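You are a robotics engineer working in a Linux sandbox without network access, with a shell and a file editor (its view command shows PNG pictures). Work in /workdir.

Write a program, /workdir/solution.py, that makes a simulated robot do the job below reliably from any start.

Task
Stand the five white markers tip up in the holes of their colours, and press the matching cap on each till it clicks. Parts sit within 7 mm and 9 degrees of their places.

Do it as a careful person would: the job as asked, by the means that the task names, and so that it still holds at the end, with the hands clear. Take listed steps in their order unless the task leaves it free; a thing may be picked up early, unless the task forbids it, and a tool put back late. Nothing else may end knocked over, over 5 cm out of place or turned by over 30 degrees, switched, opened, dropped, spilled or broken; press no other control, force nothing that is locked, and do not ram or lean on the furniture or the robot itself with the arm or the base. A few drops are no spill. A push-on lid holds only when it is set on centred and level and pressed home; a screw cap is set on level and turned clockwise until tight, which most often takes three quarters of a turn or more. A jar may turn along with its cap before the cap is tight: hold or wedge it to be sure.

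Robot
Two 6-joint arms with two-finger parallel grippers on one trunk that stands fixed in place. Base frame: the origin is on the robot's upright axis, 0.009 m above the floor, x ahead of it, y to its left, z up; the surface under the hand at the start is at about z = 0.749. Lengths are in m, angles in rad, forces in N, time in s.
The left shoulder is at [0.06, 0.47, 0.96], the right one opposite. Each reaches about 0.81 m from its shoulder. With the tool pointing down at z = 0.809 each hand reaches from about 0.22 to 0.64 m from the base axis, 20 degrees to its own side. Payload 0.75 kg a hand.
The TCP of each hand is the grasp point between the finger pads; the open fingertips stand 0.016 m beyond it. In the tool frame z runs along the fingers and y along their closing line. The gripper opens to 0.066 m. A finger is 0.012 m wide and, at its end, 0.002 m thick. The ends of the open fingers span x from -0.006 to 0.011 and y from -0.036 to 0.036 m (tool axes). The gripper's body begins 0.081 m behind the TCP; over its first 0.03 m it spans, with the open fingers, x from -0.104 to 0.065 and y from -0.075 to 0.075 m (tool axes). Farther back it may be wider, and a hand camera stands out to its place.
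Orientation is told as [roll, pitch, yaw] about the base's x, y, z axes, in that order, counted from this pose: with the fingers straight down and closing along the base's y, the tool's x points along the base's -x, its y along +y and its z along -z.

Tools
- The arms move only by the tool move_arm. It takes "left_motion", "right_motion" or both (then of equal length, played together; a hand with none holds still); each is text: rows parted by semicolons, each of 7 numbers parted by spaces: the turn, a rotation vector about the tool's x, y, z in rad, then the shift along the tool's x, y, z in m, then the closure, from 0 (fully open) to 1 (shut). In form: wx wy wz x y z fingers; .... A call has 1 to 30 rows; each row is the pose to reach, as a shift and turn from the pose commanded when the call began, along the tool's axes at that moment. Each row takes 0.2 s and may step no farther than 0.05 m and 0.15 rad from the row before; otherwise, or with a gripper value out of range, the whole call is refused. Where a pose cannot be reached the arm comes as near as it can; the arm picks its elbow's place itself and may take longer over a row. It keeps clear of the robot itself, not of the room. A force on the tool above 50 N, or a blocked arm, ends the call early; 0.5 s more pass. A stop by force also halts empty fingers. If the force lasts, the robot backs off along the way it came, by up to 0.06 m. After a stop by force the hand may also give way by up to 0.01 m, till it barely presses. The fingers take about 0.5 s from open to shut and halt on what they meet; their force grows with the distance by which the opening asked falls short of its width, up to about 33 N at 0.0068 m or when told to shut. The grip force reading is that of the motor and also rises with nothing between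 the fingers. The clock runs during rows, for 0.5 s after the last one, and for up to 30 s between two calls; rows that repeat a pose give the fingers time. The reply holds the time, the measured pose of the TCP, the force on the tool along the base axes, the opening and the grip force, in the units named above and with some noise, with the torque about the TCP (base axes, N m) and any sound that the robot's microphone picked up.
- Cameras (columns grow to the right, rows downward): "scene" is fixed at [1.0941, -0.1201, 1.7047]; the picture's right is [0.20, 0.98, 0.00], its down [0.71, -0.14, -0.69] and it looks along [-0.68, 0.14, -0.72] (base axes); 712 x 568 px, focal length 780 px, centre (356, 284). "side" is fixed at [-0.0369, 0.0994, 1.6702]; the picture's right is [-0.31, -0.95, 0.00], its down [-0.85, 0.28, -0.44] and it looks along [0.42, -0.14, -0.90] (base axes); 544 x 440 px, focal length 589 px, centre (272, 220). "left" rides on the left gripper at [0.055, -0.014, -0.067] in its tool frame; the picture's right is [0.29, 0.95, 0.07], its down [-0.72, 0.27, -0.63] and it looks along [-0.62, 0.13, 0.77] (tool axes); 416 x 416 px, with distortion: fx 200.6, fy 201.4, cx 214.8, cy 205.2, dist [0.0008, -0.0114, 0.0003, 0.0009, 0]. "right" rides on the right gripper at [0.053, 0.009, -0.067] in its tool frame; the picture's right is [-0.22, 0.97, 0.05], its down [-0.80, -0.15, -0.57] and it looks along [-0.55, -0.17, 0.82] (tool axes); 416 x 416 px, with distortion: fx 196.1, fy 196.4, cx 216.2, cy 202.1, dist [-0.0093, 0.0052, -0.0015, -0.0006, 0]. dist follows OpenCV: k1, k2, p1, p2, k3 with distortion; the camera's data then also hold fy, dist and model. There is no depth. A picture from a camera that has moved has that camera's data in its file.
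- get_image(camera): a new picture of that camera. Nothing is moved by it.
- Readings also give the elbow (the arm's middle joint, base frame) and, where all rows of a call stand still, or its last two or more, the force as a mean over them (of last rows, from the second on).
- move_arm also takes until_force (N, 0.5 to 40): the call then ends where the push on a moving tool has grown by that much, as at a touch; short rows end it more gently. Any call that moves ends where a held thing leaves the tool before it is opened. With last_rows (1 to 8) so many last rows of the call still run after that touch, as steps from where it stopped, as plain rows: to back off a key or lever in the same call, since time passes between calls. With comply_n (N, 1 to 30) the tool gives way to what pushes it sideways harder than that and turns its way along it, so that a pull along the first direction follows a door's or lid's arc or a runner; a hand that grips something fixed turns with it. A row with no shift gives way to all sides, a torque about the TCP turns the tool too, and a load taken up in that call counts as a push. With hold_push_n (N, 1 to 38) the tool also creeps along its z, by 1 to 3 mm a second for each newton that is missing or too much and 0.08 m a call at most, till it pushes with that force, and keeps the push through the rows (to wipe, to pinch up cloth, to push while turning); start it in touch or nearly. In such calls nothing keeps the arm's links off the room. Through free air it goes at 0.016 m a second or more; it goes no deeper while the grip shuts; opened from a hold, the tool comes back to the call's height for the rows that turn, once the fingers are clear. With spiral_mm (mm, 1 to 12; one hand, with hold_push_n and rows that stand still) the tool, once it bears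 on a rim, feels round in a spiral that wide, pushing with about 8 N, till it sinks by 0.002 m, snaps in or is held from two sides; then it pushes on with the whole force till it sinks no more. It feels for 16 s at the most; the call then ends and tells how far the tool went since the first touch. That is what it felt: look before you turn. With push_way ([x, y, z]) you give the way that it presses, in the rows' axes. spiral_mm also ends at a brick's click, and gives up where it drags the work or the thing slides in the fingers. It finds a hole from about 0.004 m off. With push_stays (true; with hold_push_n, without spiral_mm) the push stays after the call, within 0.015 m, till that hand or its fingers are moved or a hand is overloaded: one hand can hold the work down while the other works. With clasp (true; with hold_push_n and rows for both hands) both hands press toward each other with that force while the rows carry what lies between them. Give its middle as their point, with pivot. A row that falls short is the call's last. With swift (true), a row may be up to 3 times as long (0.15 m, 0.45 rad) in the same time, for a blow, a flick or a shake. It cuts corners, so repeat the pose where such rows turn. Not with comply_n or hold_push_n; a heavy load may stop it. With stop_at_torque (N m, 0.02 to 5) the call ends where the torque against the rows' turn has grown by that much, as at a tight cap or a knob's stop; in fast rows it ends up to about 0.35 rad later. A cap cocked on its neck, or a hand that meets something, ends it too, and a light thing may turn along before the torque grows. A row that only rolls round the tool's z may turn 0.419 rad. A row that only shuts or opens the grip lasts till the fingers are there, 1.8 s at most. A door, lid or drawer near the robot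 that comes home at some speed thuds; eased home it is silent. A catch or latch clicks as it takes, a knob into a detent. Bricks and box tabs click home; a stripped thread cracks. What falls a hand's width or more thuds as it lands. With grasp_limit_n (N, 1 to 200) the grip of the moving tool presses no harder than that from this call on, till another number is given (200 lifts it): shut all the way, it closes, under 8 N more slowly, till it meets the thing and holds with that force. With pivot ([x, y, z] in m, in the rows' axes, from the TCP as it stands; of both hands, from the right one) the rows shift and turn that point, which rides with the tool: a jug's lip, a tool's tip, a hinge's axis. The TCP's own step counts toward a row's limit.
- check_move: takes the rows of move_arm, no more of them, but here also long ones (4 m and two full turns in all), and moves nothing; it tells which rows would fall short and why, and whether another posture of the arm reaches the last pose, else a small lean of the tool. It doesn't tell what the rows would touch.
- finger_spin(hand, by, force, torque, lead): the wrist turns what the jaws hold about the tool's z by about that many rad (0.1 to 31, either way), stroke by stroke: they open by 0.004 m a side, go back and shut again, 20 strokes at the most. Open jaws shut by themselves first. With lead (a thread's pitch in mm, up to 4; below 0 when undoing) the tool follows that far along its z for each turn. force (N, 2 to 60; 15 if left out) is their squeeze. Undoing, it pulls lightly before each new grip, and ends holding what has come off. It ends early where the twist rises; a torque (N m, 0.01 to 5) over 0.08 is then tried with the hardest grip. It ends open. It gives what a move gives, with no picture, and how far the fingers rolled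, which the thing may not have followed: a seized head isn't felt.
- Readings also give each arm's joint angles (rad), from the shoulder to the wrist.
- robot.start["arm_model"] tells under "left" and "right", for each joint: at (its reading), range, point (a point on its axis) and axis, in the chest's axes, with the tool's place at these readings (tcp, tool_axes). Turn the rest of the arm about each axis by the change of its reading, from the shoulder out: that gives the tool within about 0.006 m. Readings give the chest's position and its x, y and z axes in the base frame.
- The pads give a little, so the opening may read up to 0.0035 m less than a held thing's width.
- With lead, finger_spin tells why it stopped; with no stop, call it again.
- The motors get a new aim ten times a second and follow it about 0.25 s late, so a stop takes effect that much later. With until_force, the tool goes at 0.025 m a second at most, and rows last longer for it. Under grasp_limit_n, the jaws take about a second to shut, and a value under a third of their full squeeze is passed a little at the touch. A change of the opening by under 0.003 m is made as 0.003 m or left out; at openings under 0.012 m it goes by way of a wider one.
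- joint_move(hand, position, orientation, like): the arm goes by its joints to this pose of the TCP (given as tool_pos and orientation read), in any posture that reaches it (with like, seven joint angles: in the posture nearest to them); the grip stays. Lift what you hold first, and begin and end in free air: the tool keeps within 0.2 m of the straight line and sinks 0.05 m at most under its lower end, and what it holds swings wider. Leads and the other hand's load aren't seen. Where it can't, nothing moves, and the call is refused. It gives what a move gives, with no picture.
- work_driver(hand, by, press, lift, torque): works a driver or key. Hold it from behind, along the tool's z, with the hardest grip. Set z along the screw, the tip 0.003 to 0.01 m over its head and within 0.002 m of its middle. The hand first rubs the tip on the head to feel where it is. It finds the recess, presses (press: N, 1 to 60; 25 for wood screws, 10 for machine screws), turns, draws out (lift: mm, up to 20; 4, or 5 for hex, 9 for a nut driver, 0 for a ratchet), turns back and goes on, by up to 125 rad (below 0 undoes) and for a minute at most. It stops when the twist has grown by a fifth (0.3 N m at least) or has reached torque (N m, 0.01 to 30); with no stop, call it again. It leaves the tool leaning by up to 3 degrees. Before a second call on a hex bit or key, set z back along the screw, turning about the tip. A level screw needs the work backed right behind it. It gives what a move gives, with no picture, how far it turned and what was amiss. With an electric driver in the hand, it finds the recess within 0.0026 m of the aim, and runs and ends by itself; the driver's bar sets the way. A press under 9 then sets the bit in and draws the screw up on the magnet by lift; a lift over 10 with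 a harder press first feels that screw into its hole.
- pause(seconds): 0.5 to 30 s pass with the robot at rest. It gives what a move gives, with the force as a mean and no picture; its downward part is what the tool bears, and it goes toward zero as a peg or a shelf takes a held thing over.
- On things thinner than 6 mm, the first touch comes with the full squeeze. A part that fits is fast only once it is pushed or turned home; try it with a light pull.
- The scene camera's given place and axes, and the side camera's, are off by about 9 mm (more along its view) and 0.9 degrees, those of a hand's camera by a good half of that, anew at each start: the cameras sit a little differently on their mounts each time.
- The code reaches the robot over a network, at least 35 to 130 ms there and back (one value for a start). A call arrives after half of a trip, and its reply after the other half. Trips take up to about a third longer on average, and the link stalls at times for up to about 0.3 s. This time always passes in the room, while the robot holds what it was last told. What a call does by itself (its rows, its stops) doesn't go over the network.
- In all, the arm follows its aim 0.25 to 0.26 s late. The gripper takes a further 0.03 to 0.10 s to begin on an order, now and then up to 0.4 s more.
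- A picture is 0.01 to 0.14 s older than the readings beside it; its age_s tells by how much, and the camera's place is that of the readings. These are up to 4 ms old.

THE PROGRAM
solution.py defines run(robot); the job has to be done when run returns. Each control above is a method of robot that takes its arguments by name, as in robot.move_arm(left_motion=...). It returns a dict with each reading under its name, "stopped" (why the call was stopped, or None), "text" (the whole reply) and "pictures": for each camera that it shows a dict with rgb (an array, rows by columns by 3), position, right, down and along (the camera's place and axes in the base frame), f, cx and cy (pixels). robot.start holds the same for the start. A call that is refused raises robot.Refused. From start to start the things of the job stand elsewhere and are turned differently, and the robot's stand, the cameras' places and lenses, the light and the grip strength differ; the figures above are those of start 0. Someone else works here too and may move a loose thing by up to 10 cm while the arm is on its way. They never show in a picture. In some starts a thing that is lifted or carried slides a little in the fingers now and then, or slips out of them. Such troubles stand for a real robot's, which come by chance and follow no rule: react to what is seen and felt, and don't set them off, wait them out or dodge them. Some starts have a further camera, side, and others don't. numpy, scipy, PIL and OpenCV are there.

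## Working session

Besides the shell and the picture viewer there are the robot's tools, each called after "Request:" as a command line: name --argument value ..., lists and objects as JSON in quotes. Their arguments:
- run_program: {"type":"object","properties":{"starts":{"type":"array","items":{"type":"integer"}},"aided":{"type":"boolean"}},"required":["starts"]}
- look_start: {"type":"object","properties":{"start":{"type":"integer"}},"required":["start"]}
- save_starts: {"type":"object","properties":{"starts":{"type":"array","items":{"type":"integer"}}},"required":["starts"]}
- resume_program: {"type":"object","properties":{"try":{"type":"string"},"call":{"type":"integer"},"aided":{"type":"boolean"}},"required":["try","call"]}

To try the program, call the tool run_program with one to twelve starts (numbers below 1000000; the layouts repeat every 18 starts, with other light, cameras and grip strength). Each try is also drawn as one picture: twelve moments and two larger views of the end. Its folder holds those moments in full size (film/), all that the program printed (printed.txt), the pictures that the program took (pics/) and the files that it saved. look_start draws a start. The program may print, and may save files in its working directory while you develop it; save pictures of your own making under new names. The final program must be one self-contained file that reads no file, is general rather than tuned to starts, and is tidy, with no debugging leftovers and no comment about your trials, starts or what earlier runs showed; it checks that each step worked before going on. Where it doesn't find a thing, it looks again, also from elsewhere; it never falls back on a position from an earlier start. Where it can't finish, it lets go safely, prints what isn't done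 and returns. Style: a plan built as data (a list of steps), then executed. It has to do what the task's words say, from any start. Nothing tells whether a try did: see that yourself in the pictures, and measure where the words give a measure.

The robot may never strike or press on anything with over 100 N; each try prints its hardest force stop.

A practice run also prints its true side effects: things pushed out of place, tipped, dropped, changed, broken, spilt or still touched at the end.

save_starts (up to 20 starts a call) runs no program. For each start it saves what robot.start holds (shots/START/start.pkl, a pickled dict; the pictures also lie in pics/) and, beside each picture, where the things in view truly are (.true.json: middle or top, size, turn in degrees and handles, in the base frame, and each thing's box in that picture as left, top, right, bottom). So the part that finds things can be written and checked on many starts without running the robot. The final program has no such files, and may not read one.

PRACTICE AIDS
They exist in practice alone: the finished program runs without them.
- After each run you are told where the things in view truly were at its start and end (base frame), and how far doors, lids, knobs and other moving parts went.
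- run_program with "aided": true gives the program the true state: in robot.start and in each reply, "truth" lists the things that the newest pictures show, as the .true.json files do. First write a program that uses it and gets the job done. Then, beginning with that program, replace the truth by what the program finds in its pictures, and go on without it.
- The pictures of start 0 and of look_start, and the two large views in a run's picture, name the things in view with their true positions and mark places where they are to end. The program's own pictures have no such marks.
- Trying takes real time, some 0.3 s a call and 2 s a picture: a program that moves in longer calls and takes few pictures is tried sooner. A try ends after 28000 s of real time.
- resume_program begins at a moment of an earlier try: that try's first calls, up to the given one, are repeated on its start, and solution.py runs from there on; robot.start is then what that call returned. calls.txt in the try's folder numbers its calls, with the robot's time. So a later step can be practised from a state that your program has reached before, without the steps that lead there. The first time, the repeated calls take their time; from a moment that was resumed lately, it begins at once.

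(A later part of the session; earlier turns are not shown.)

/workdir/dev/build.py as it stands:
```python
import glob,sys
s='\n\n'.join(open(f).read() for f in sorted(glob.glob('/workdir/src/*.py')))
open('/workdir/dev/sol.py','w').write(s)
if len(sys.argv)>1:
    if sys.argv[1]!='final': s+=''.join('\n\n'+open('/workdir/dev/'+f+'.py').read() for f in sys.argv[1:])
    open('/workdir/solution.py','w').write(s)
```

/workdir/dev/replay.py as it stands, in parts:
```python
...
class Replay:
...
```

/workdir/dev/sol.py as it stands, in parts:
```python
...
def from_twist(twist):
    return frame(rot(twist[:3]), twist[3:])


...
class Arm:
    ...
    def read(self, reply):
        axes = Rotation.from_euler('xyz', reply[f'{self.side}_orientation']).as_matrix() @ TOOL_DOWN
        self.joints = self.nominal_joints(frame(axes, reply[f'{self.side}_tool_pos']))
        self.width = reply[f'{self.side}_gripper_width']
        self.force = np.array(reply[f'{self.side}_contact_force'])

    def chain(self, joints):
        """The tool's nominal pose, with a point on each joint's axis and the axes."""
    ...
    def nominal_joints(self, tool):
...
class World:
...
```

```bash
cd /workdir && cat src/i_holds.py src/j_survey.py dev/replay.py dev/t_plan.py dev/ed.py dev/mo.py
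```

```text
# ---------------------------------------------------------------- ways to hold a part

Hold = namedtuple('Hold', 'at tilt roll turn opening')
LOOSE, NARROW, ENDWISE = 0.020, 0.024, 0.046
TIP_MIDDLE = np.array([0.0024, 0, 0.016])
TIP_GAP = 0.0005
HOVER, STAND_OFF = 0.06, 0.05
WORKING_HOLDS = {
    'marker': [Hold(0.052, 0.42, roll, 0, NARROW) for roll in (0, 0.1, -0.1)],
    'cap': [Hold(0.019, tilt, 0, 0, NARROW) for tilt in (0.42, 0.3, 0.15)],
}
MOVING_HOLDS = {
    'marker': [Hold(at, tilt, roll, turn, NARROW) for at in (0.058, 0.035, 0.078) for tilt in (0, 0.35, -0.4)
               for roll in (0, 0.12, -0.12, 0.24, -0.24) for turn in (0, np.pi)],
    'cap': [Hold(0.017, tilt, roll, turn, NARROW) for tilt in (0, 0.35, -0.35, -0.7)
            for roll in (0, 0.2, -0.2) for turn in (0, np.pi)]
    + [Hold(0.017, tilt, 0, turn, ENDWISE) for tilt in (0, 0.35, -0.35, -0.7) for turn in (np.pi / 2, -np.pi / 2)],
}
HARDEST_PRESS = 40


def pick_pose(world, pose, hold):
    """Where the tool takes a lying part, the fingertips just off the table."""
    axes = hand_axes(heading(-pose[:3, 2]) + hold.turn, hold.tilt, hold.roll)
    lowest_corner = abs(axes[2, :2]) @ (0.0048, hold.opening / 2)
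    beyond = (HALF_WIDTH * world.scale - TIP_GAP - lowest_corner) / -axes[2, 2]
    return frame(axes, carry(pose, hold.at * world.scale * Z) + axes @ (beyond * Z - TIP_MIDDLE))


def upright_pose(grasp, at, yaw, axis=Z):
    """Where the tool, pointing toward `yaw`, holds a part along `axis` with its lower end at `at`."""
    up = grasp[:3, 2]
    ahead = unit(Z - up * up[2])
    axes = rot(np.cross(Z, axis)) @ rot(yaw * Z) @ np.array([ahead, np.cross(up, ahead), up])
    return frame(axes, at - axes @ grasp[:3, 3])


def drawn_back(tool, distance):
    return shifted(tool, -distance * tool[:3, 2])


def ease(world, arm, tools, balls, opening, press=0):
    """1 where the arm passes these poses with room to spare, 0 or less where it cannot."""
    postures = np.array([arm.joints_for(tool) for tool in tools])
    room = min(arm.room(joints) for joints in (*postures, postures[0] + arm.give(postures[0], -press * Z)))
    if room <= 0 or np.ptp(postures, axis=0).max() > 1:
        return -1
    return min(1, room / 0.15, *(clearance(world, arm, joints, balls, opening) / 0.007 for joints in postures))


def ease_of_pick(world, arm, pose, hold, balls):
    tool = pick_pose(world, pose, hold)
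    return ease(world, arm, [shifted(tool, rise * Z) for rise in (0, HOVER / 2, HOVER)], balls, hold.opening)


def best_approach(world, arm, part, grasp):
    """The ease and the yaw of the best way to bring a part, held like this, to its hole."""
    balls = obstacles(world, (part, world.markers[part.colour]), COLOURS)
    heights = (-0.026, 0.01) if part.kind == 'marker' else (SHOULDER - HOLE_DEPTH, LENGTH['marker'] - HOLE_DEPTH + 0.01)
    options = []
    for turn in np.radians(range(0, 360, 10)):
        yaw = heading(world.stand.pose[:3, 1]) + turn
        tools = [upright_pose(grasp, world.hole(part.colour) + height * Z, yaw) for height in heights]
        tools += [drawn_back(tool, STAND_OFF) for tool in tools]
        worth = ease(world, arm, tools, balls, LOOSE, HARDEST_PRESS / 2 * (part.kind == 'cap'))
        options.append((worth * (1 - 0.3 * np.sin(turn) ** 2), yaw))
    return max(options)


def planned_grasp(world, hold):
    pose = lying_pose(Z, X, 0)
    return inverse(pick_pose(world, pose, hold)) @ pose


def working_options(world, part):
    """For each arm and hold, the ease with which the part can then be brought to its hole."""
    return {(arm, hold): 0.85 ** rank * best_approach(world, arm, part, planned_grasp(world, hold))[0]
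            for arm in world.arms for rank, hold in enumerate(WORKING_HOLDS[part.kind])}


def best_pick(world, options, pose, balls):
    """The ease, the arm and the hold of the best of these options for a part that lies at this pose."""
    rated = [(worth * ease_of_pick(world, arm, pose, hold, balls) if worth > 0 else -1, arm, hold)
             for (arm, hold), worth in options.items()]
    return max(rated, key=lambda option: option[0])


def free_places(world, part):
    """Poses on the bare table, clear of the other things, in which the part could lie. Near ones first."""
    others = obstacles(world, [part])[:, :2]
    length = LENGTH[part.kind] * world.scale
    middles = MAP_GRID[::12, ::12][world.bare[::12, ::12]]
    for middle in middles[np.argsort(norm(middles - carry(part.pose, length / 2 * Z)[:2]))]:
        for turn in np.radians([0, 45, -45, 90, -90, 135, -135, 180]):
            pose = lying_pose(np.r_[middle, world.table + HALF_WIDTH * world.scale], rot(turn * Z) @ part.pose[:3, 2], length)
            points = spine(world, part, pose)[:, :2]
            cells = np.clip((points - MAP_GRID[0, 0]) / MAP_CELL, 0, np.array(world.bare.shape) - 1).astype(int)
            if world.bare[tuple(cells.T)].all() and norm(points[:, None] - others).min() > 0.036:
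                yield pose


def plan_relocation(world, part, options, later_balls, least):
    """An arm, a hold and a new place for a part, from which one of the options is easier than `least`."""
    balls = obstacles(world, [part])
    ways = [(ease_of_pick(world, arm, part.pose, hold, balls) * (1 - 2 * abs(hold.roll) - 0.2 * abs(hold.tilt))
             * (1 - 0.2 * abs(np.sin(hold.turn))), arm, hold) for arm in world.arms for hold in MOVING_HOLDS[part.kind]]
    ways = sorted((way for way in ways if way[0] > 0), key=lambda way: -way[0])
    ways = [way for arm in world.arms for way in [way for way in ways if way[1] is arm][:3]]
    if not ways or max(options.values()) <= least:
        return None
    best, best_worth = None, 0
    for pose in itertools.islice(free_places(world, part), 2500):
        afterwards = best_pick(world, options, pose, later_balls)[0]
        for worth, arm, hold in ways if afterwards > least else ():
            worth *= afterwards * ease_of_pick(world, arm, pose, hold._replace(roll=0), balls)
            if worth > best_worth:
                best, best_worth = (arm, hold, pose), worth
        if best_worth > 0.75 * max(way[0] for way in ways) * max(options.values()):
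            break
    return best
# ---------------------------------------------------------------- looking for the parts

SPOT = np.array([(0, y, z) for y in (-0.003, 0, 0.003) for z in (-0.004, 0, 0.004)])


def shade(world, points, pose, pictures):
    """The colour that the pictures show at these points of a part."""
    points = carry(pose, points.reshape(-1, 3) * world.scale)
    return np.median(np.vstack([sample(picture.rgb, picture.project(points)) for picture in pictures]), 0) + 1e-3


def confirming(world, thing, pose, pictures):
    return [picture for picture in pictures if (match(thing.patches, pose, world.scale, picture) or 0) > 0.6]


def likeness(world, part, pose, pictures):
    """How surely the thing at this pose is the part, and no look-alike such as another pen's end."""
    matches = sorted(value for picture in pictures
                     if (value := match(part.patches, pose, world.scale, picture)) is not None)
    pictures = confirming(world, part, pose, pictures)
    if not pictures:
        return 0
    paint = shade(world, part.landmarks[:, None] + SPOT, pose, pictures)
    wanted = world.paints.get(part.colour, paint)
    beyond_ends = np.array([[shade(world, SPOT + (0, side, end), pose, pictures).max() for side in (0, -0.016, 0.016)]
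                            for end in (-0.018, LENGTH[part.kind] + 0.018)])
    dark_barrel = (beyond_ends[:, 1:].min(1) - beyond_ends[:, 0]).max()
    apart = min(norm(thing.pose[:2, 3] - pose[:2, 3]) for thing in (world.stand, *world.parts) if thing.pose is not None)
    return (np.mean(matches[len(matches) // 2:]) - 2 * norm(paint / paint.sum() - wanted / wanted.sum())
            - 0.2 * abs(np.log(paint.sum() / wanted.sum())) - max(0, dark_barrel - 0.3) - 1.5 * max(0, apart - 0.15))


def reversed_cap(world, pose):
    return pose @ frame(rot(np.pi * X), LENGTH['cap'] * world.scale * Z)


def misfit(world, part, pose, picture):
    edges = picture.edges(part.patches, refit(world, part, pose, [picture], (3, 2, 2)), world.scale, 2)
    return np.minimum((edges.misses - np.median(edges.misses)) ** 2, 1).sum() if edges and edges.match else 0


def mouth_evidence(world, cap, pictures):
    """Above 0 where the end at the cap's origin looks like its mouth: dark inside, and not tapered."""
    evidence = 0
    for picture, (sign, end) in itertools.product(pictures, ((1, cap.pose), (-1, reversed_cap(world, cap.pose)))):
        evidence -= sign * misfit(world, cap, end, picture)
        sight = picture.eye - end[:3, 3]
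        size = -unit(sight) @ end[:3, 2] * 0.011 * picture.lens[0, 0] / norm(sight)
        if size > 3.5 and picture.shows(picture.project(carry(end, np.outer((0, 0.02), Z)))).all():
            inside, outside = (shade(world, points, end, [picture]).max() for points in (0 * Z, SPOT + 0.017 * Z))
            evidence += sign * 20 * min(size / 8, 1) ** 2 * np.clip((0.45 - inside / outside) / 0.15, -1, 1)
    return evidence


def identify(world, parts, pictures):
    """Give each of the parts the place where calibrated pictures show it, if they do."""
    sightings = [seen for picture in pictures for seen in sight_parts(parts, picture, world.table, world.scale, ON_TABLE)]
    for part in parts:
        places = []
        for seen in sorted((seen for seen in sightings if seen.thing is part), key=lambda seen: -seen.quality):
            if all(norm(carry(seen.pose, part.landmarks) - carry(pose, part.landmarks)).max() > 0.008 for pose in places):
                places.append(seen.pose)
        places = [refit(world, part, pose, pictures, (3, 2, 2)) for pose in places[:6]]
        scores = [likeness(world, part, pose, pictures) for pose in places]
        trace('identify', part.name, scores)
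        part.state = 'lost'
        if max(scores, default=0) > 0.55:
            part.pose, part.state = places[np.argmax(scores)], 'lying'
            views = confirming(world, part, part.pose, pictures)
            world.paints.setdefault(part.colour, shade(world, part.landmarks[:, None] + SPOT, part.pose, views))
            if part.kind == 'cap':
                evidence = mouth_evidence(world, part, views)
                trace('mouth', evidence)
                part.pose = part.pose if evidence > 0 else reversed_cap(world, part.pose)


def refit(world, part, pose, pictures, reaches):
    pivot = frame(pose[:3, :3], carry(pose, part.landmarks * world.scale).mean(0))
    return fit_pose(part.patches, pose, world.scale, pictures, pivot, (0.3, 0.03, 0.01, 0.0015, 0.01, 0.01), reaches)


def bare_table(world, pictures):
    """A map of where a part may be laid down: on pale table, off its near edge and away from other things."""
    points = np.dstack([MAP_GRID, np.full(MAP_GRID.shape[:2], world.table)])
    votes = 0
    for picture in pictures:
        pixels = picture.project(points)
        steep = unit(picture.eye - points)[..., 2] > 0.5
        votes += (picture.shows(pixels) & steep) * (sample(picture.pale, pixels) - 0.5)
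    pale, among = (votes > 0).astype(np.uint8), np.zeros(votes.shape, np.uint8)
    cells = ((obstacles(world)[:, 1::-1] - MAP_GRID[0, 0, ::-1]) / MAP_CELL).astype(np.int32)
    for cell in cells:
        cv2.circle(pale, cell.tolist(), int(0.016 / MAP_CELL), 1, -1)
    cv2.fillConvexPoly(among, cv2.convexHull(np.vstack([cells + np.int32(step) for step in ((0, 0), (-40, 60), (40, 60))])), 1)
    return (cv2.distanceTransform(cv2.medianBlur(pale, 5), cv2.DIST_L2, 3) * MAP_CELL > 0.025) & (among > 0)


def check_stand(world, pictures):
    """See that the stand is still in its place, and follow it if it is not."""
    stand = world.stand
    pose = fit_pose(stand.patches, stand.pose, world.scale, pictures, stand.pose, UPRIGHT)
    if max(match(stand.patches, pose, world.scale, picture) or 0 for picture in pictures) < 0.4:
        found = [seen for picture in pictures for seen in sight_stand(picture, world.table, world.scale, UPRIGHT)]
        pose = most_agreed(found).pose if found else stand.pose
    trace('stand', (pose[:3, 3] - stand.pose[:3, 3]) * 1e3, [match(stand.patches, pose, world.scale, p) for p in pictures])
    stand.pose = world.resting(stand, pose)


def search(world, part):
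    """Look for a part that is not where it was: by the fixed cameras, then from more and more places."""
    make_way_for(world, None)
    pictures = world.overview()
    check_stand(world, pictures)
    identify(world, [part], pictures)
    targets = [] if part.pose is None else [carry(part.pose, part.landmarks).mean(0)]
    targets += [*carry(world.stand.pose, np.outer((-0.08, 0.08), Y))]
    targets += [spot for arm in world.arms for spot in table_spots(world, arm)]
    for target in targets:
        views = [(arm.room(joints), arm, joints) for arm in world.arms
                 for joints in viewpoints(world, arm, np.r_[target[:2], world.table], 0.25, (0, 0.3))]
        if views:
            _, arm, joints = max(views, key=lambda view: view[0])
            make_way_for(world, arm)
            arm.opening = WIDEST
            travel(world, arm, joints)
            pictures.append(world.look(arm.side))
            identify(world, [part], pictures)
        if part.state == 'lying':
            return
    raise StepFailed(f'the {part.name} was not found')


# ---------------------------------------------------------------- the survey

def table_spots(world, arm):
    return [np.array([0.38, share * arm.shoulder[1], world.table]) for share in (0.7, 0.3, -0.1)]


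def tour(world, arm, targets, tilts, pictures):
    """Take a picture of each target that the arm can look at, each from a new side."""
    for target in targets:
        visited = [picture.joints for picture in pictures if picture.camera == arm.side]
        postures = [joints for joints in viewpoints(world, arm, target, 0.25, tilts)
                    if all(abs(joints - other).max() > 0.2 for other in visited)]
        if postures:
            travel(world, arm, most_telling(arm, postures, visited))
            pictures.append(world.look(arm.side))


def survey(world):
    for arm in world.arms:
        arm.opening = WIDEST
        park(world, arm)
    pictures = world.overview()
    for arm in world.arms:
        first = len(pictures)
        tour(world, arm, table_spots(world, arm), (-0.1, 0.3), pictures)
        stands = [seen for picture in pictures for seen in sight_stand(picture, world.table, world.scale, NEAR_TABLE)]
        tour(world, arm, [most_agreed(stands).pose[:3, 3]] * 7 if stands else [], (-0.6, -0.15, 0.3), pictures)
        tour(world, arm, table_spots(world, arm)[::-1], (-0.1, 0.3), pictures)
        park(world, arm)
        arm.camera_in_tool = locate_fingers(arm, pictures[first:])
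        for picture in pictures[first:]:
            mask_fingers(picture, arm.camera_in_tool)
    world.calibrate(pictures)
    identify(world, world.parts, pictures)
    world.bare = bare_table(world, pictures)
import sys,pickle,glob,os; sys.path.insert(0,'/workdir/dev')
import sol
from sol import *
np.set_printoptions(precision=1,suppress=True,linewidth=220,legacy='1.25')
def load(folder):
    f=open(folder+'/rec.pkl','rb');S=pickle.load(f);L=[]
    while True:
        try: L.append(pickle.load(f))
        except Exception: break
    pics=sorted((p for p in glob.glob(folder+'/pics/*.png') if not os.path.basename(p).startswith('000')),key=lambda p:int(os.path.basename(p).split('_')[0]))
    for e,p in zip([e for e in L if e[0]=='get_image'],pics):
        assert e[1]['camera'] in p;e[2]['file']=p
    return S,L
class Replay:
    class Refused(Exception): pass
    def __init__(s,folder): s.start,s.L=load(folder);s.n=0
    def reply(s,i):
        name,kw,r=s.L[i]
        if name=='get_image':
            c=kw['camera'];r=dict(r);r['pictures']={c:dict(r['pictures'][c],rgb=cv2.imread(r['file'])[...,::-1].copy())}
        return r
    def get_image(s,camera):
        while s.L[s.n][0]!='get_image' or s.L[s.n][1]['camera']!=camera: s.n+=1
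        s.n+=1;return s.reply(s.n-1)
    def move_arm(s,**kw):
        if s.L[s.n][0]=='move_arm': s.n+=1
        return next(e[2] for e in s.L[s.n-1::-1] if e[0]=='move_arm')
def at(w,n):
    """state after call n (1-based); returns the picture if that call was one"""
    r=w.robot;last=next(e[2] for e in r.L[n-1::-1] if e[0]=='move_arm')
    for a in w.arms: a.read(last)
    r.n=n-1
    if r.L[n-1][0]=='get_image': return w.look(r.L[n-1][1]['camera'])
def surveyed(folder):
    r=Replay(folder);w=World(r);N=int(open(folder+'/trace.txt').readline().split()[0])
    P=[p for p in (at(w,n) for n in range(1,N+1)) if p]
    for a in w.arms:
        Q=[p for p in P if p.camera==a.side];a.camera_in_tool=locate_fingers(a,Q)
        for p in Q: mask_fingers(p,a.camera_in_tool)
    w.calibrate(P);return w,P
sol.trace=lambda *a:None
sol.draw=lambda *a:None
from replay import *
import time
for f in sys.argv[1:]:
    w,P=surveyed('/workdir/runs/'+f);t=time.time();identify(w,w.parts,P);print('id',time.time()-t);w.bare=bare_table(w,P);print('bare',time.time()-t,w.bare[::12,::12].sum())
    for p in w.parts:
        t=time.time();o=working_options(w,p);balls=obstacles(w,[p],COLOURS if p.kind=='cap' else ());worth,arm,hold=best_pick(w,o,p.pose,balls)
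        m=None if worth>.35 else plan_relocation(w,p,o,balls,max(0,1.5*worth))
        print(p.name,'%.2f'%worth,arm.side,np.array(list(o.values())),m and (m[0].side,tuple(m[1]),m[2][:3,3]*1e3),'%.1fs'%(time.time()-t))
def sub(f,a,b):
    f='/workdir/'+f;s=open(f).read();assert a in s,(f,a);open(f,'w').write(s.replace(a,b))
def cut(f,a,b,new):
    f='/workdir/'+f;s=open(f).read();i=s.index(a);j=s.index(b,i) if b else len(s);open(f,'w').write(s[:i]+new+s[j:])
import sys,cv2,numpy as np
# mo.py cols scale files...
cols=int(sys.argv[1]);sc=float(sys.argv[2]);ims=[]
for f in sys.argv[3:]:
    im=cv2.imread(f);im=cv2.resize(im,None,fx=sc,fy=sc,interpolation=cv2.INTER_CUBIC if sc>1 else cv2.INTER_AREA)
    if ims: im=cv2.resize(im,ims[0].shape[1::-1])
    cv2.putText(im,f.split('/')[-1][:-4],(3,14),0,.45,(0,255,255),1);ims.append(im)
while len(ims)%cols: ims.append(ims[0]*0)
cv2.imwrite('/workdir/dev/v.png',np.vstack([np.hstack(ims[i:i+cols]) for i in range(0,len(ims),cols)]))
```

```bash
cd /workdir && ls runs/010_start0 | head -20; grep -n "press\|covered\|over\|probe\|down\|FAILED\|plan" runs/010_start0/trace.txt | cut -c1-220 | head -110
```

```text
bare.png
calls.txt
d0062_red_cap.jpg
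d0064_red_cap.jpg
d0068_red_cap.jpg
d0079_purple_cap.jpg
d0081_purple_cap.jpg
d0087_purple_cap.jpg
d0097_red_marker.jpg
d0099_red_marker.jpg
d0103_red_marker.jpg
d0108_red_marker.jpg
d0110_red_marker.jpg
d0122_red_marker.jpg
d0128_orange_marker.jpg
d0137_orange_marker.jpg
d0139_orange_marker.jpg
d0143_orange_marker.jpg
d0148_orange_marker.jpg
d0152_orange_marker.jpg
16:60 plan red cap -0.177 right (0.019, 0.3, 0, 0, 0.024) [1.0, 0.85, 0.72, 0.22, 0.18, -0.27] ('right', (0.017, 0, 0, 0, 0.024), array([ 328.8, -119.6,  761.1]))
21:76 plan red cap 0.814 left (0.019, 0.42, 0, 0, 0.024) [1.0, 0.85, 0.72, 0.22, 0.18, -0.27] None
22:76 plan orange cap 1.000 left (0.019, 0.42, 0, 0, 0.024) [1.0, 0.85, 0.72, 0.64, 0.4, 0.22] None
23:76 plan green cap 0.722 right (0.019, 0.3, 0, 0, 0.024) [1.0, 0.85, 0.72, 0.85, 0.72, 0.66] None
24:76 plan blue cap 0.850 left (0.019, 0.3, 0, 0, 0.024) [1.0, 0.85, 0.72, 1.0, 0.85, 0.72] None
25:76 plan purple cap -0.722 left (0.019, 0.15, 0, 0, 0.024) [1.0, 0.85, 0.72, 1.0, 0.85, 0.72] ('left', (0.017, 0, 0, 1.5707963267948966, 0.046), array([353.1,  95.2, 761.1]))
30:94 plan purple cap 1.000 left (0.019, 0.42, 0, 0, 0.024) [1.0, 0.85, 0.72, 1.0, 0.85, 0.72] None
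32:95 plan red marker 0.712 left (0.052, 0.42, 0, 0, 0.024) [0.99, 0.84, 0.72, -0.09, -0.02, -0.01] None
41:117 probe [0. 0. 0.] [ 1.2  0.1 -6. ] [-1.8  2.3  1.4]
42:118 down [ -0.4   0.  -34.4] [-1.2  3.3  2.2]
45:123 plan orange marker 0.317 right (0.052, 0.42, 0, 0, 0.024) [0.92, 0.84, 0.71, 0.32, 0.29, 0.25] None
47:128 FAILED the orange marker is no longer where it was
52:135 plan orange marker 0.316 right (0.052, 0.42, 0, 0, 0.024) [0.92, 0.84, 0.71, 0.32, 0.29, 0.25] None
61:154 probe [0. 0. 0.] [ 0.3  0.2 -5.1] [-0.3  0.8  1.4]
62:155 down [  1.2   2.2 -29.5] [-2.8 -8.5  2.3]
65:160 plan green marker 0.916 left (0.052, 0.42, 0, 0, 0.024) [0.92, 0.84, 0.71, 0.48, 0.47, 0.4] None
74:178 probe [0. 0. 0.] [-0.1 -0.7 -7.5] [-3.1  4.2  3. ]
75:179 down [ -0.4  -1.6 -34.5] [-2.9  4.4  3.6]
78:184 plan blue marker 0.620 left (0.052, 0.42, -0.1, 0, 0.024) [0.92, 0.84, 0.71, 0.92, 0.84, 0.71] None
87:207 probe [0. 0. 0.] [ 0.7 -0.4 -1.9] [-4.7  7.2  5.8]
89:216 probe [-1.5  0.   0. ] [-1.4  0.3 -7.6] [-1.7  3.6  1.9]
90:217 down [ -2.    0.  -34.8] [-1.2  3.9  2.5]
93:222 plan purple marker 0.673 right (0.052, 0.42, 0.1, 0, 0.024) [0.92, 0.84, 0.71, 0.99, 0.84, 0.72] None
102:247 probe [0. 0. 0.] [2.9 3.2 0.1] [-1.7 -3.   3.6]
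104:256 probe [-1.5  0.   0. ] [-0.8  0.7 -6.9] [0.5 0.7 1.5]
105:257 down [ -0.5   0.6 -33. ] [-1.1 -3.7  2.7]
108:262 plan red cap 0.814 left (0.019, 0.42, 0, 0, 0.024) [1.0, 0.85, 0.72, 0.21, 0.09, -0.27] None
118:291 over [ 1.8  1.  10.2] [0.3 0.6 4.2]
119:294 covered [1 1 1 1 1 1 1 1 1 1 1 1 1 1 1 1 1 1 1 1]
120:296 press 4 [ 0.4 -0.2 -1.3] [-0.2  0.7  7.3] [ 0.  0. -0.  0. -0.  0.] ['heard: snap']
121:297 press 8 [ 0.2 -0.3 -1.5] [-0.8  2.1 14.2] [ 0.4 -2.   0.3 -4.4 -3.5  2.4] []
122:298 press 12 [ 0.1 -0.4 -1.6] [-0.4  0.8 17. ] [ 1.2 -4.2  0.3 -9.5 -7.5  4.2] []
123:299 press 16 [ 0.1 -0.5 -1.6] [-0.1 -0.6 21.6] [  2.2  -6.3   0.2 -14.6 -11.5   6.6] []
124:300 press 20 [ 0.  -0.4 -1.7] [-0.4  1.2 24.8] [  2.9  -7.9   0.8 -17.4 -14.    6.6] []
125:301 press 24 [ 0.2 -0.4 -1.8] [ 0.9  0.4 28.9] [  3.7  -9.5   1.3 -19.6 -16.9   6.8] []
126:302 press 28 [ 0.3 -0.4 -1.8] [ 0.2 -1.5 32.6] [  4.3 -11.2   2.1 -22.  -19.7   6.9] []
127:303 press 32 [ 0.4 -0.2 -1.8] [ 0.9 -1.5 35. ] [  4.6 -12.8   2.7 -25.1 -21.9   6.8] []
128:304 press 36 [ 0.6  0.1 -1.8] [ 1.2 -0.2 39.1] [  4.9 -14.6   3.  -28.9 -24.7   9.1] []
129:305 press 40 [ 1.1  0.2 -1.8] [ 2.  -4.8 43.9] [  4.6 -15.9   3.5 -31.1 -26.7   7.2] []
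131:314 plan orange cap 1.000 left (0.019, 0.42, 0, 0, 0.024) [1.0, 0.85, 0.72, 0.54, 0.31, 0.22] None
141:337 over [-0.6 -1.   9.4] [-1.1  0.7  3. ]
142:340 covered [2 2 2 2 2 2 2 2 2 2 2 2 2 2 2 2 2 2 2 2]
143:342 press 4 [ 0.5 -0.8 -0.2] [ 0.8 -0.8  6. ] [ 0. -0.  0. -0. -0.  0.] []
144:343 press 8 [ 0.3 -0.8 -1. ] [ 0.4  0.1 11.4] [ 0.1 -1.9  1.2 -4.1 -1.2  0. ] ['heard: snap']
145:344 press 12 [ 0.3 -0.9 -1.1] [ 1.3 -2.7 16.1] [ 0.6 -3.9  2.6 -7.2 -3.1  1.7] []
146:345 press 16 [ 0.1 -0.5 -1.2] [ 0.4 -1.5 18.3] [  1.1  -5.9   3.7 -11.5  -5.    3.7] []
147:346 press 20 [-0.1 -0.4 -1.3] [ 0.7 -2.1 23.8] [  1.9  -7.6   4.6 -13.6  -7.8   6.2] []
148:347 press 24 [ 0.1 -0.2 -1.4] [ 0.3 -2.8 27.1] [  2.8  -9.1   5.1 -15.8 -10.7   9.1] []
149:348 press 28 [-0.1 -0.2 -1.5] [ 1.3 -4.6 30.7] [  3.7 -10.9   5.7 -18.4 -14.2  12.5] []
150:349 press 32 [-0.  -0.2 -1.6] [ 1.3 -5.5 35.5] [  4.3 -12.    5.5 -21.4 -16.6  14.8] []
151:350 press 36 [ 0.  -0.3 -1.6] [ 1.3 -3.2 38.1] [  4.9 -13.1   5.6 -23.5 -18.5  16.4] []
152:351 press 40 [ 0.1 -0.2 -1.7] [ 1.3 -6.6 40.4] [  5.4 -14.2   5.9 -26.1 -20.2  16.7] []
154:360 plan green cap 0.722 right (0.019, 0.3, 0, 0, 0.024) [1.0, 0.85, 0.72, 0.8, 0.72, 0.66] None
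164:384 over [-0.1  0.2  7.5] [-1.3 -6.4  1.7]
165:387 covered [3 3 3 3 3 3 3 3 3 3 3 3 3 3 3 3 3 3 3 3]
166:389 press 4 [ 0.2  0.6 -0.1] [-1.5 -3.7  4.7] [ 0. -0.  0.  0.  0. -0.] []
167:390 press 8 [-0.4  0.7 -1.2] [-1.5 -3.3  8.7] [ 0.3 -0.5 -0.9  4.9  1.3 -5.1] ['heard: snap']
168:391 press 12 [-0.3  0.8 -1.2] [-1.5 -3.8 13.1] [-0.8 -2.8  1.1  8.3 -1.8 -5.1] []
169:392 press 16 [-0.2  0.7 -1.2] [ 0.  -0.1 16. ] [-2.  -6.2  4.9 10.7 -6.  -3.5] []
170:393 press 20 [ 0.   0.6 -1.2] [ 0.  -0.2 19.6] [ -3.   -9.3   8.5  13.  -10.   -2.5] []
171:394 press 24 [ 0.4  0.3 -1.1] [ 1.3  5.3 23.2] [ -3.7 -12.2  11.9  15.2 -13.5  -2.2] []
172:395 press 28 [ 0.6  0.3 -1.1] [-0.9 -2.4 29.5] [ -3.6 -14.   14.   16.8 -15.   -2.1] []
173:396 press 32 [ 0.5  0.3 -1.1] [ 1.4  0.8 32. ] [ -3.1 -15.1  14.2  21.1 -14.6  -2.2] []
174:397 press 36 [ 0.6  0.1 -1. ] [ 1.1  3.9 33.6] [ -2.6 -16.1  14.2  25.4 -14.3  -2.4] []
175:398 press 40 [ 0.7  0.  -1. ] [ 1.9  3.8 39. ] [ -2.  -16.6  13.6  29.8 -13.6  -3.6] []
177:407 plan blue cap 0.850 left (0.019, 0.3, 0, 0, 0.024) [1.0, 0.85, 0.72, 1.0, 0.85, 0.72] None
187:429 over [ 0.2 -1.9 10.1] [-1.6  4.4  4.8]
188:436 covered [4 4 4 4 4 4 4 4 4 4 4 4 4 4 4 4 4 4 4 4]
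189:438 press 4 [ 0.5 -0.5 -0.2] [-1.7  3.6  6.9] [ 0. -0.  0. -0.  0.  0.] []
190:439 press 8 [ 0.6 -0.9 -1.2] [ 0.   1.2 10.1] [-0.1 -1.6  2.4 -0.5 -1.   0.5] ['heard: snap']
191:440 press 12 [ 0.6 -1.3 -1.4] [-0.3 -1.4 13.1] [-0.2 -3.9  4.8 -3.7 -1.9  2.3] []
192:441 press 16 [ 0.5 -1.4 -1.5] [ 0.  -1.4 17.3] [-0.  -6.7  7.3 -8.6 -3.1  2.8] []
193:442 press 20 [ 0.5 -1.2 -1.6] [ 0.4 -3.2 21.8] [  0.1  -9.1   9.2 -14.3  -3.4   2.4] []
194:443 press 24 [ 0.1 -0.2 -1.5] [ 0.5  0.5 25. ] [ -0.2 -10.5   9.8 -19.8  -1.9   1.2] []
195:444 press 28 [ 0.2 -0.1 -1.5] [ 0.4 -2.7 30.1] [  0.  -11.5   9.6 -23.6  -3.    1. ] []
196:445 press 32 [ 0.1 -0.1 -1.6] [ 0.8 -3.3 34. ] [  0.4 -13.2  10.7 -25.9  -5.6   0.8] []
197:446 press 36 [ 0.3  0.  -1.6] [ 1.1 -3.4 37.1] [  0.6 -14.3  10.8 -28.9  -7.5   1.9] []
198:447 press 40 [ 0.3  0.2 -1.7] [ 1.4 -3.3 41.4] [  0.7 -15.4  10.7 -32.2  -9.1   3.2] []
200:456 plan purple cap 1.000 left (0.019, 0.42, 0, 0, 0.024) [1.0, 0.85, 0.72, 1.0, 0.85, 0.72] None
210:479 over [-0.9 -0.3  9.4] [-1.8  1.6  3.1]
211:487 covered [5 5 5 5 5 5 5 5 5 5 5 5 5 5 5 5 5 5 5 5]
212:489 press 4 [-0.2 -0.  -1.3] [-0.7  2.7  6.9] [ 0. -0.  0.  0.  0. -0.] ['heard: snap']
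213:490 press 8 [-0.2 -0.5 -1.5] [-0.3 -1.4 11.4] [ 0.4  0.1 -1.  -1.7 -0.1  0.6] []
214:491 press 12 [-0.2 -0.6 -1.6] [-0.3 -1.9 14.7] [ 1.  -0.6 -1.5 -5.6 -0.4  2.5] []
215:492 press 16 [-0.2 -0.8 -1.7] [ 1.3 -3.7 19.3] [ 1.8 -1.5 -1.7 -9.5 -0.8  4.2] []
216:493 press 20 [-0.2 -0.8 -1.8] [ 1.3 -2.9 22.1] [  2.8  -3.1  -1.2 -14.5  -2.    6.2] []
217:494 press 24 [ 0.2 -0.9 -1.9] [ 1.  -4.3 27.6] [  3.8  -4.6  -0.8 -19.5  -3.1   8.2] []
218:495 press 28 [ 0.5 -0.8 -2. ] [ 0.8 -3.5 28.6] [  4.2  -5.8  -0.8 -24.6  -2.4   9.9] []
219:496 press 32 [ 0.5 -0.3 -2.2] [ 0.4  0.3 33.1] [  4.3  -7.2  -0.7 -30.4  -1.8  11.4] []
220:497 press 36 [-0.1  0.4 -4.1] [ 0.1 -2.6 32.4] [  4.   -7.5  -2.1 -35.3  -0.3  12.5] []
221:498 press 40 [-0.2  0.8 -5.2] [ 0.2 -1.8 36.5] [  3.8  -6.8  -2.  -32.5  -0.4   8.3] []
```

View /workdir/start0/pics/000_scene.png

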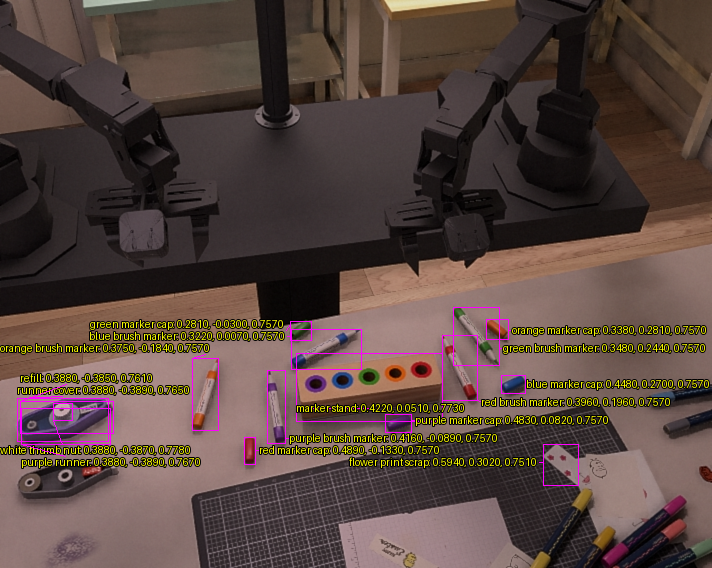

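```bash
cd /workdir/dev && python build.py && cat > t_set.py <<'E'
from replay import *
f=sys.argv[1];a0,a1=map(int,sys.argv[2:4])
r=Replay('/workdir/runs/'+f);w=World(r)
cmd={a.side:a.chain(a.aim)[0] for a in w.arms}
for n,(name,kw,rep) in enumerate(r.L,1):
    if name!='move_arm':continue
    side='left' if 'left_motion' in kw else 'right';a=w.cameras[side]
    rows=np.array([[float(v) for v in x.split()] for x in kw[side+'_motion'].split(';')])
    q0=a.joints.copy();T0=a.chain(q0)[0];a.read(rep)
    if a0<=n<=a1:
        d=a.nominal_joints(T0@from_twist(rows[-1,:6]))-q0
        print(n,side[0],len(rows),'daim',d*1e3,'dq',(a.joints-q0)*1e3,'dx',(a.chain(a.joints)[0][:3,3]-T0[:3,3])*1e3)
E
python t_set.py 010_start0 234 257; python t_set.py 010_start0 196 217
```

```text
234 r 20 daim [ 297.1  -13.3  129.5 -918.3  250.1 3454.5] dq [ 295.1  -37.   111.  -916.7  254.1 3443.2] dx [-32.4  43.   75.1]
235 r 4 daim [  60.1   51.5   23.6 -185.4   47.2  695.4] dq [  57.3   49.6   29.3 -189.8   45.1  701.1] dx [-15.8  19.   -6. ]
239 r 9 daim [ -89.6  102.7 -118.7  -62.7  -77.4  -13.5] dq [ -84.2  102.9 -110.2  -53.2  -66.7  -22.2] dx [ 42.4   9.1 -22.6]
241 r 1 daim [ -0.8  12.5   0.8 -14.3  -3.8  26.3] dq [ -1.   12.2   0.2 -21.4  -3.1  27.6] dx [ 0.5  1.3 -4.6]
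242 r 2 daim [-0.2  0.3 10.  11.  -2.   2.9] dq [-1.6  2.1  5.8 -0.9 -8.9 14.7] dx [-0.6 -0.9 -3.9]
243 r 3 daim [  4.  -23.2  -8.8   2.7  15.1  -3.3] dq [  0.4  -0.2  -3.   14.5   7.7 -14.9] dx [ 0.2 -1.7  0.3]
244 r 1 daim [  0.5  -0.8  -0.8 -11.4 -11.9  -2.7] dq [ -0.2  -0.9   2.3 -12.8  -4.4   3.8] dx [-0.   1.4  0.7]
245 r 1 daim [ 0.6 -0.3 -2.2  5.4 10.5  0.6] dq [ 0.2  0.3 -0.4 -2.6  1.   0. ] dx [0.1 0.3 0.4]
246 r 1 daim [ 0.5 -0.5 -1.9  3.1  0.7  0.6] dq [ 1.4 -0.3 -5.8  4.7  9.3  0.4] dx [0.5 0.2 2.5]
247 r 8 daim [ -0.3  45.7  -0.6 -22.4  -8.8  25.6] dq [ -0.4  15.6  -7.5 -23.2  -3.1  25.8] dx [ 0.9  3.4 -4. ]
248 r 5 daim [  3.  -60.4  17.3  31.6   0.7 -32.7] dq [  2.4 -24.4   9.6  30.4   0.8 -33.3] dx [-2.1 -2.9  7.1]
250 r 4 daim [ -0.1  36.8   2.1 -16.8  -1.7  11.4] dq [-0.1  8.3  1.4 -7.  -4.6 12.1] dx [-0.5  0.3 -4.7]
251 r 3 daim [  0.  -27.7   2.2  -0.4   7.7   0. ] dq [-0.4  0.2  5.4 -1.2  0.9 -6.5] dx [-0.3 -1.6 -1.5]
252 r 1 daim [  0.3  -1.  -15.1   9.1   0.2   3.6] dq [ 0.  -6.8  0.4  0.6 -1.1  7.7] dx [0.1 0.6 3.4]
253 r 3 daim [ 0.5 27.7 -1.1 -0.1  1.  -1.4] dq [ 0.7  0.8 -4.9  5.9  1.7 -2.8] dx [0.1 0.6 0.6]
254 r 2 daim [ 0.   2.5 15.3 -8.7 -0.1  1.1] dq [ 0.8  4.  -0.6 -1.2  1.5 -1. ] dx [-0.3  0.  -1.7]
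255 r 1 daim [-0.5  0.1  1.7 -2.6 -7.7  1.3] dq [-0.6  3.5  0.1  0.7 -1.4 -2. ] dx [ 0.  -0.4 -2.2]
256 r 3 daim [ -0.1  20.   -0.9 -17.9   0.7  27.1] dq [ -0.7  20.1   1.1 -30.4   0.5  37.4] dx [ 0.4  0.8 -7.9]
257 r 4 daim [  0.   65.1 -30.7 -39.5  11.1  65. ] dq [ -0.9  63.1 -11.9 -41.7   4.1  69.5] dx [  0.3   0.3 -26. ]
199 l 9 daim [ 95.5  92.6 -86.9  60.1 -69.9   8.9] dq [ 90.   90.3 -87.   53.9 -58.   22.5] dx [ 46.4   0.7 -20.7]
201 l 1 daim [  0.7  12.7  -1.2   9.   -2.  -20.9] dq [ -0.   12.   -5.3   5.7   0.2 -10.5] dx [ 0.5 -0.7 -4.2]
202 l 1 daim [ 0.7  0.8 12.2  2.7 -1.6 -4.9] dq [  2.9   2.5   1.3  13.2  -6.4 -21.9] dx [ 1.7 -0.6 -0.6]
203 l 1 daim [ -6.6  -0.5   1.1 -11.9  10.8   9.5] dq [-0.   1.2 -0.2 -7.7  1.7 12.7] dx [-0.5  1.  -1.4]
204 l 3 daim [ -0.7 -29.2   1.6  -0.5   1.2   0.5] dq [-3.2 -0.4  2.1 -6.2  6.1  3.7] dx [-1.8  0.9 -0.6]
205 l 1 daim [ 6.6 -0.9  0.1  7.4 -9.7 -1.8] dq [-0.3  0.1 -0.3 -0.2  0.2  0.1] dx [-0.1 -0.1  0. ]
206 l 1 daim [ 1.1 -1.   0.2  3.4 -2.4 -1.6] dq [  3.3  -3.4   0.8   3.3 -10.4  -0.3] dx [ 1.3 -1.   1.1]
207 l 7 daim [ -7.4  50.5 -15.1  12.8   8.  -23.5] dq [ -3.4  16.1  -2.6  20.   12.1 -19.2] dx [ 0.  -0.  -4.3]
208 l 5 daim [ -2.5 -62.4  17.1 -28.8  -0.9  37.4] dq [  0.7 -26.9   7.4 -20.7  -7.1  30.6] dx [-1.1  0.2  9.1]
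210 l 4 daim [ -1.1  40.6  -1.3  15.9   5.1 -16.7] dq [ -0.3   5.8   6.8  10.7  -0.8 -18.1] dx [-0.4  1.1 -3.8]
211 l 1 daim [ -0.7   3.  -11.9 -11.5   2.5   1.5] dq [ -0.2   4.8  -4.6 -11.8   2.9   0.1] dx [-0.5  0.7 -2.5]
212 l 1 daim [-0.6  0.1 -2.4  6.5  0.7  0.9] dq [ -2.8   4.5 -10.    6.1   7.   -2.3] dx [ 0.4 -2.5  1.9]
213 l 3 daim [  8.4 -32.6   9.2  -4.1  -6.6   2.5] dq [ 2.6 -5.2  1.6 -4.  -2.4  8.6] dx [0.8 0.8 1.6]
214 l 1 daim [-0.5  0.6  2.6  2.8 -2.1 -3.7] dq [-0.  -0.2  1.3  1.  -0.6  0.4] dx [-0.1  0.1 -0.2]
215 l 3 daim [-0.6 29.3  2.3  0.3 -1.8 -3.3] dq [  0.    0.9   2.8   3.4  -2.5 -13.5] dx [-0.2  0.1 -1.1]
216 l 3 daim [ -0.7  21.1 -12.7  10.   -1.9 -16.7] dq [-0.1 22.  -2.5  8.3 -3.9 -8.1] dx [ -0.3   0.1 -10.5]
217 l 5 daim [ -6.4  61.3 -11.   32.   -3.9 -59.8] dq [ -0.4  59.6  -9.3  32.2  -7.5 -66.2] dx [ -0.2   0.1 -26.4]
```

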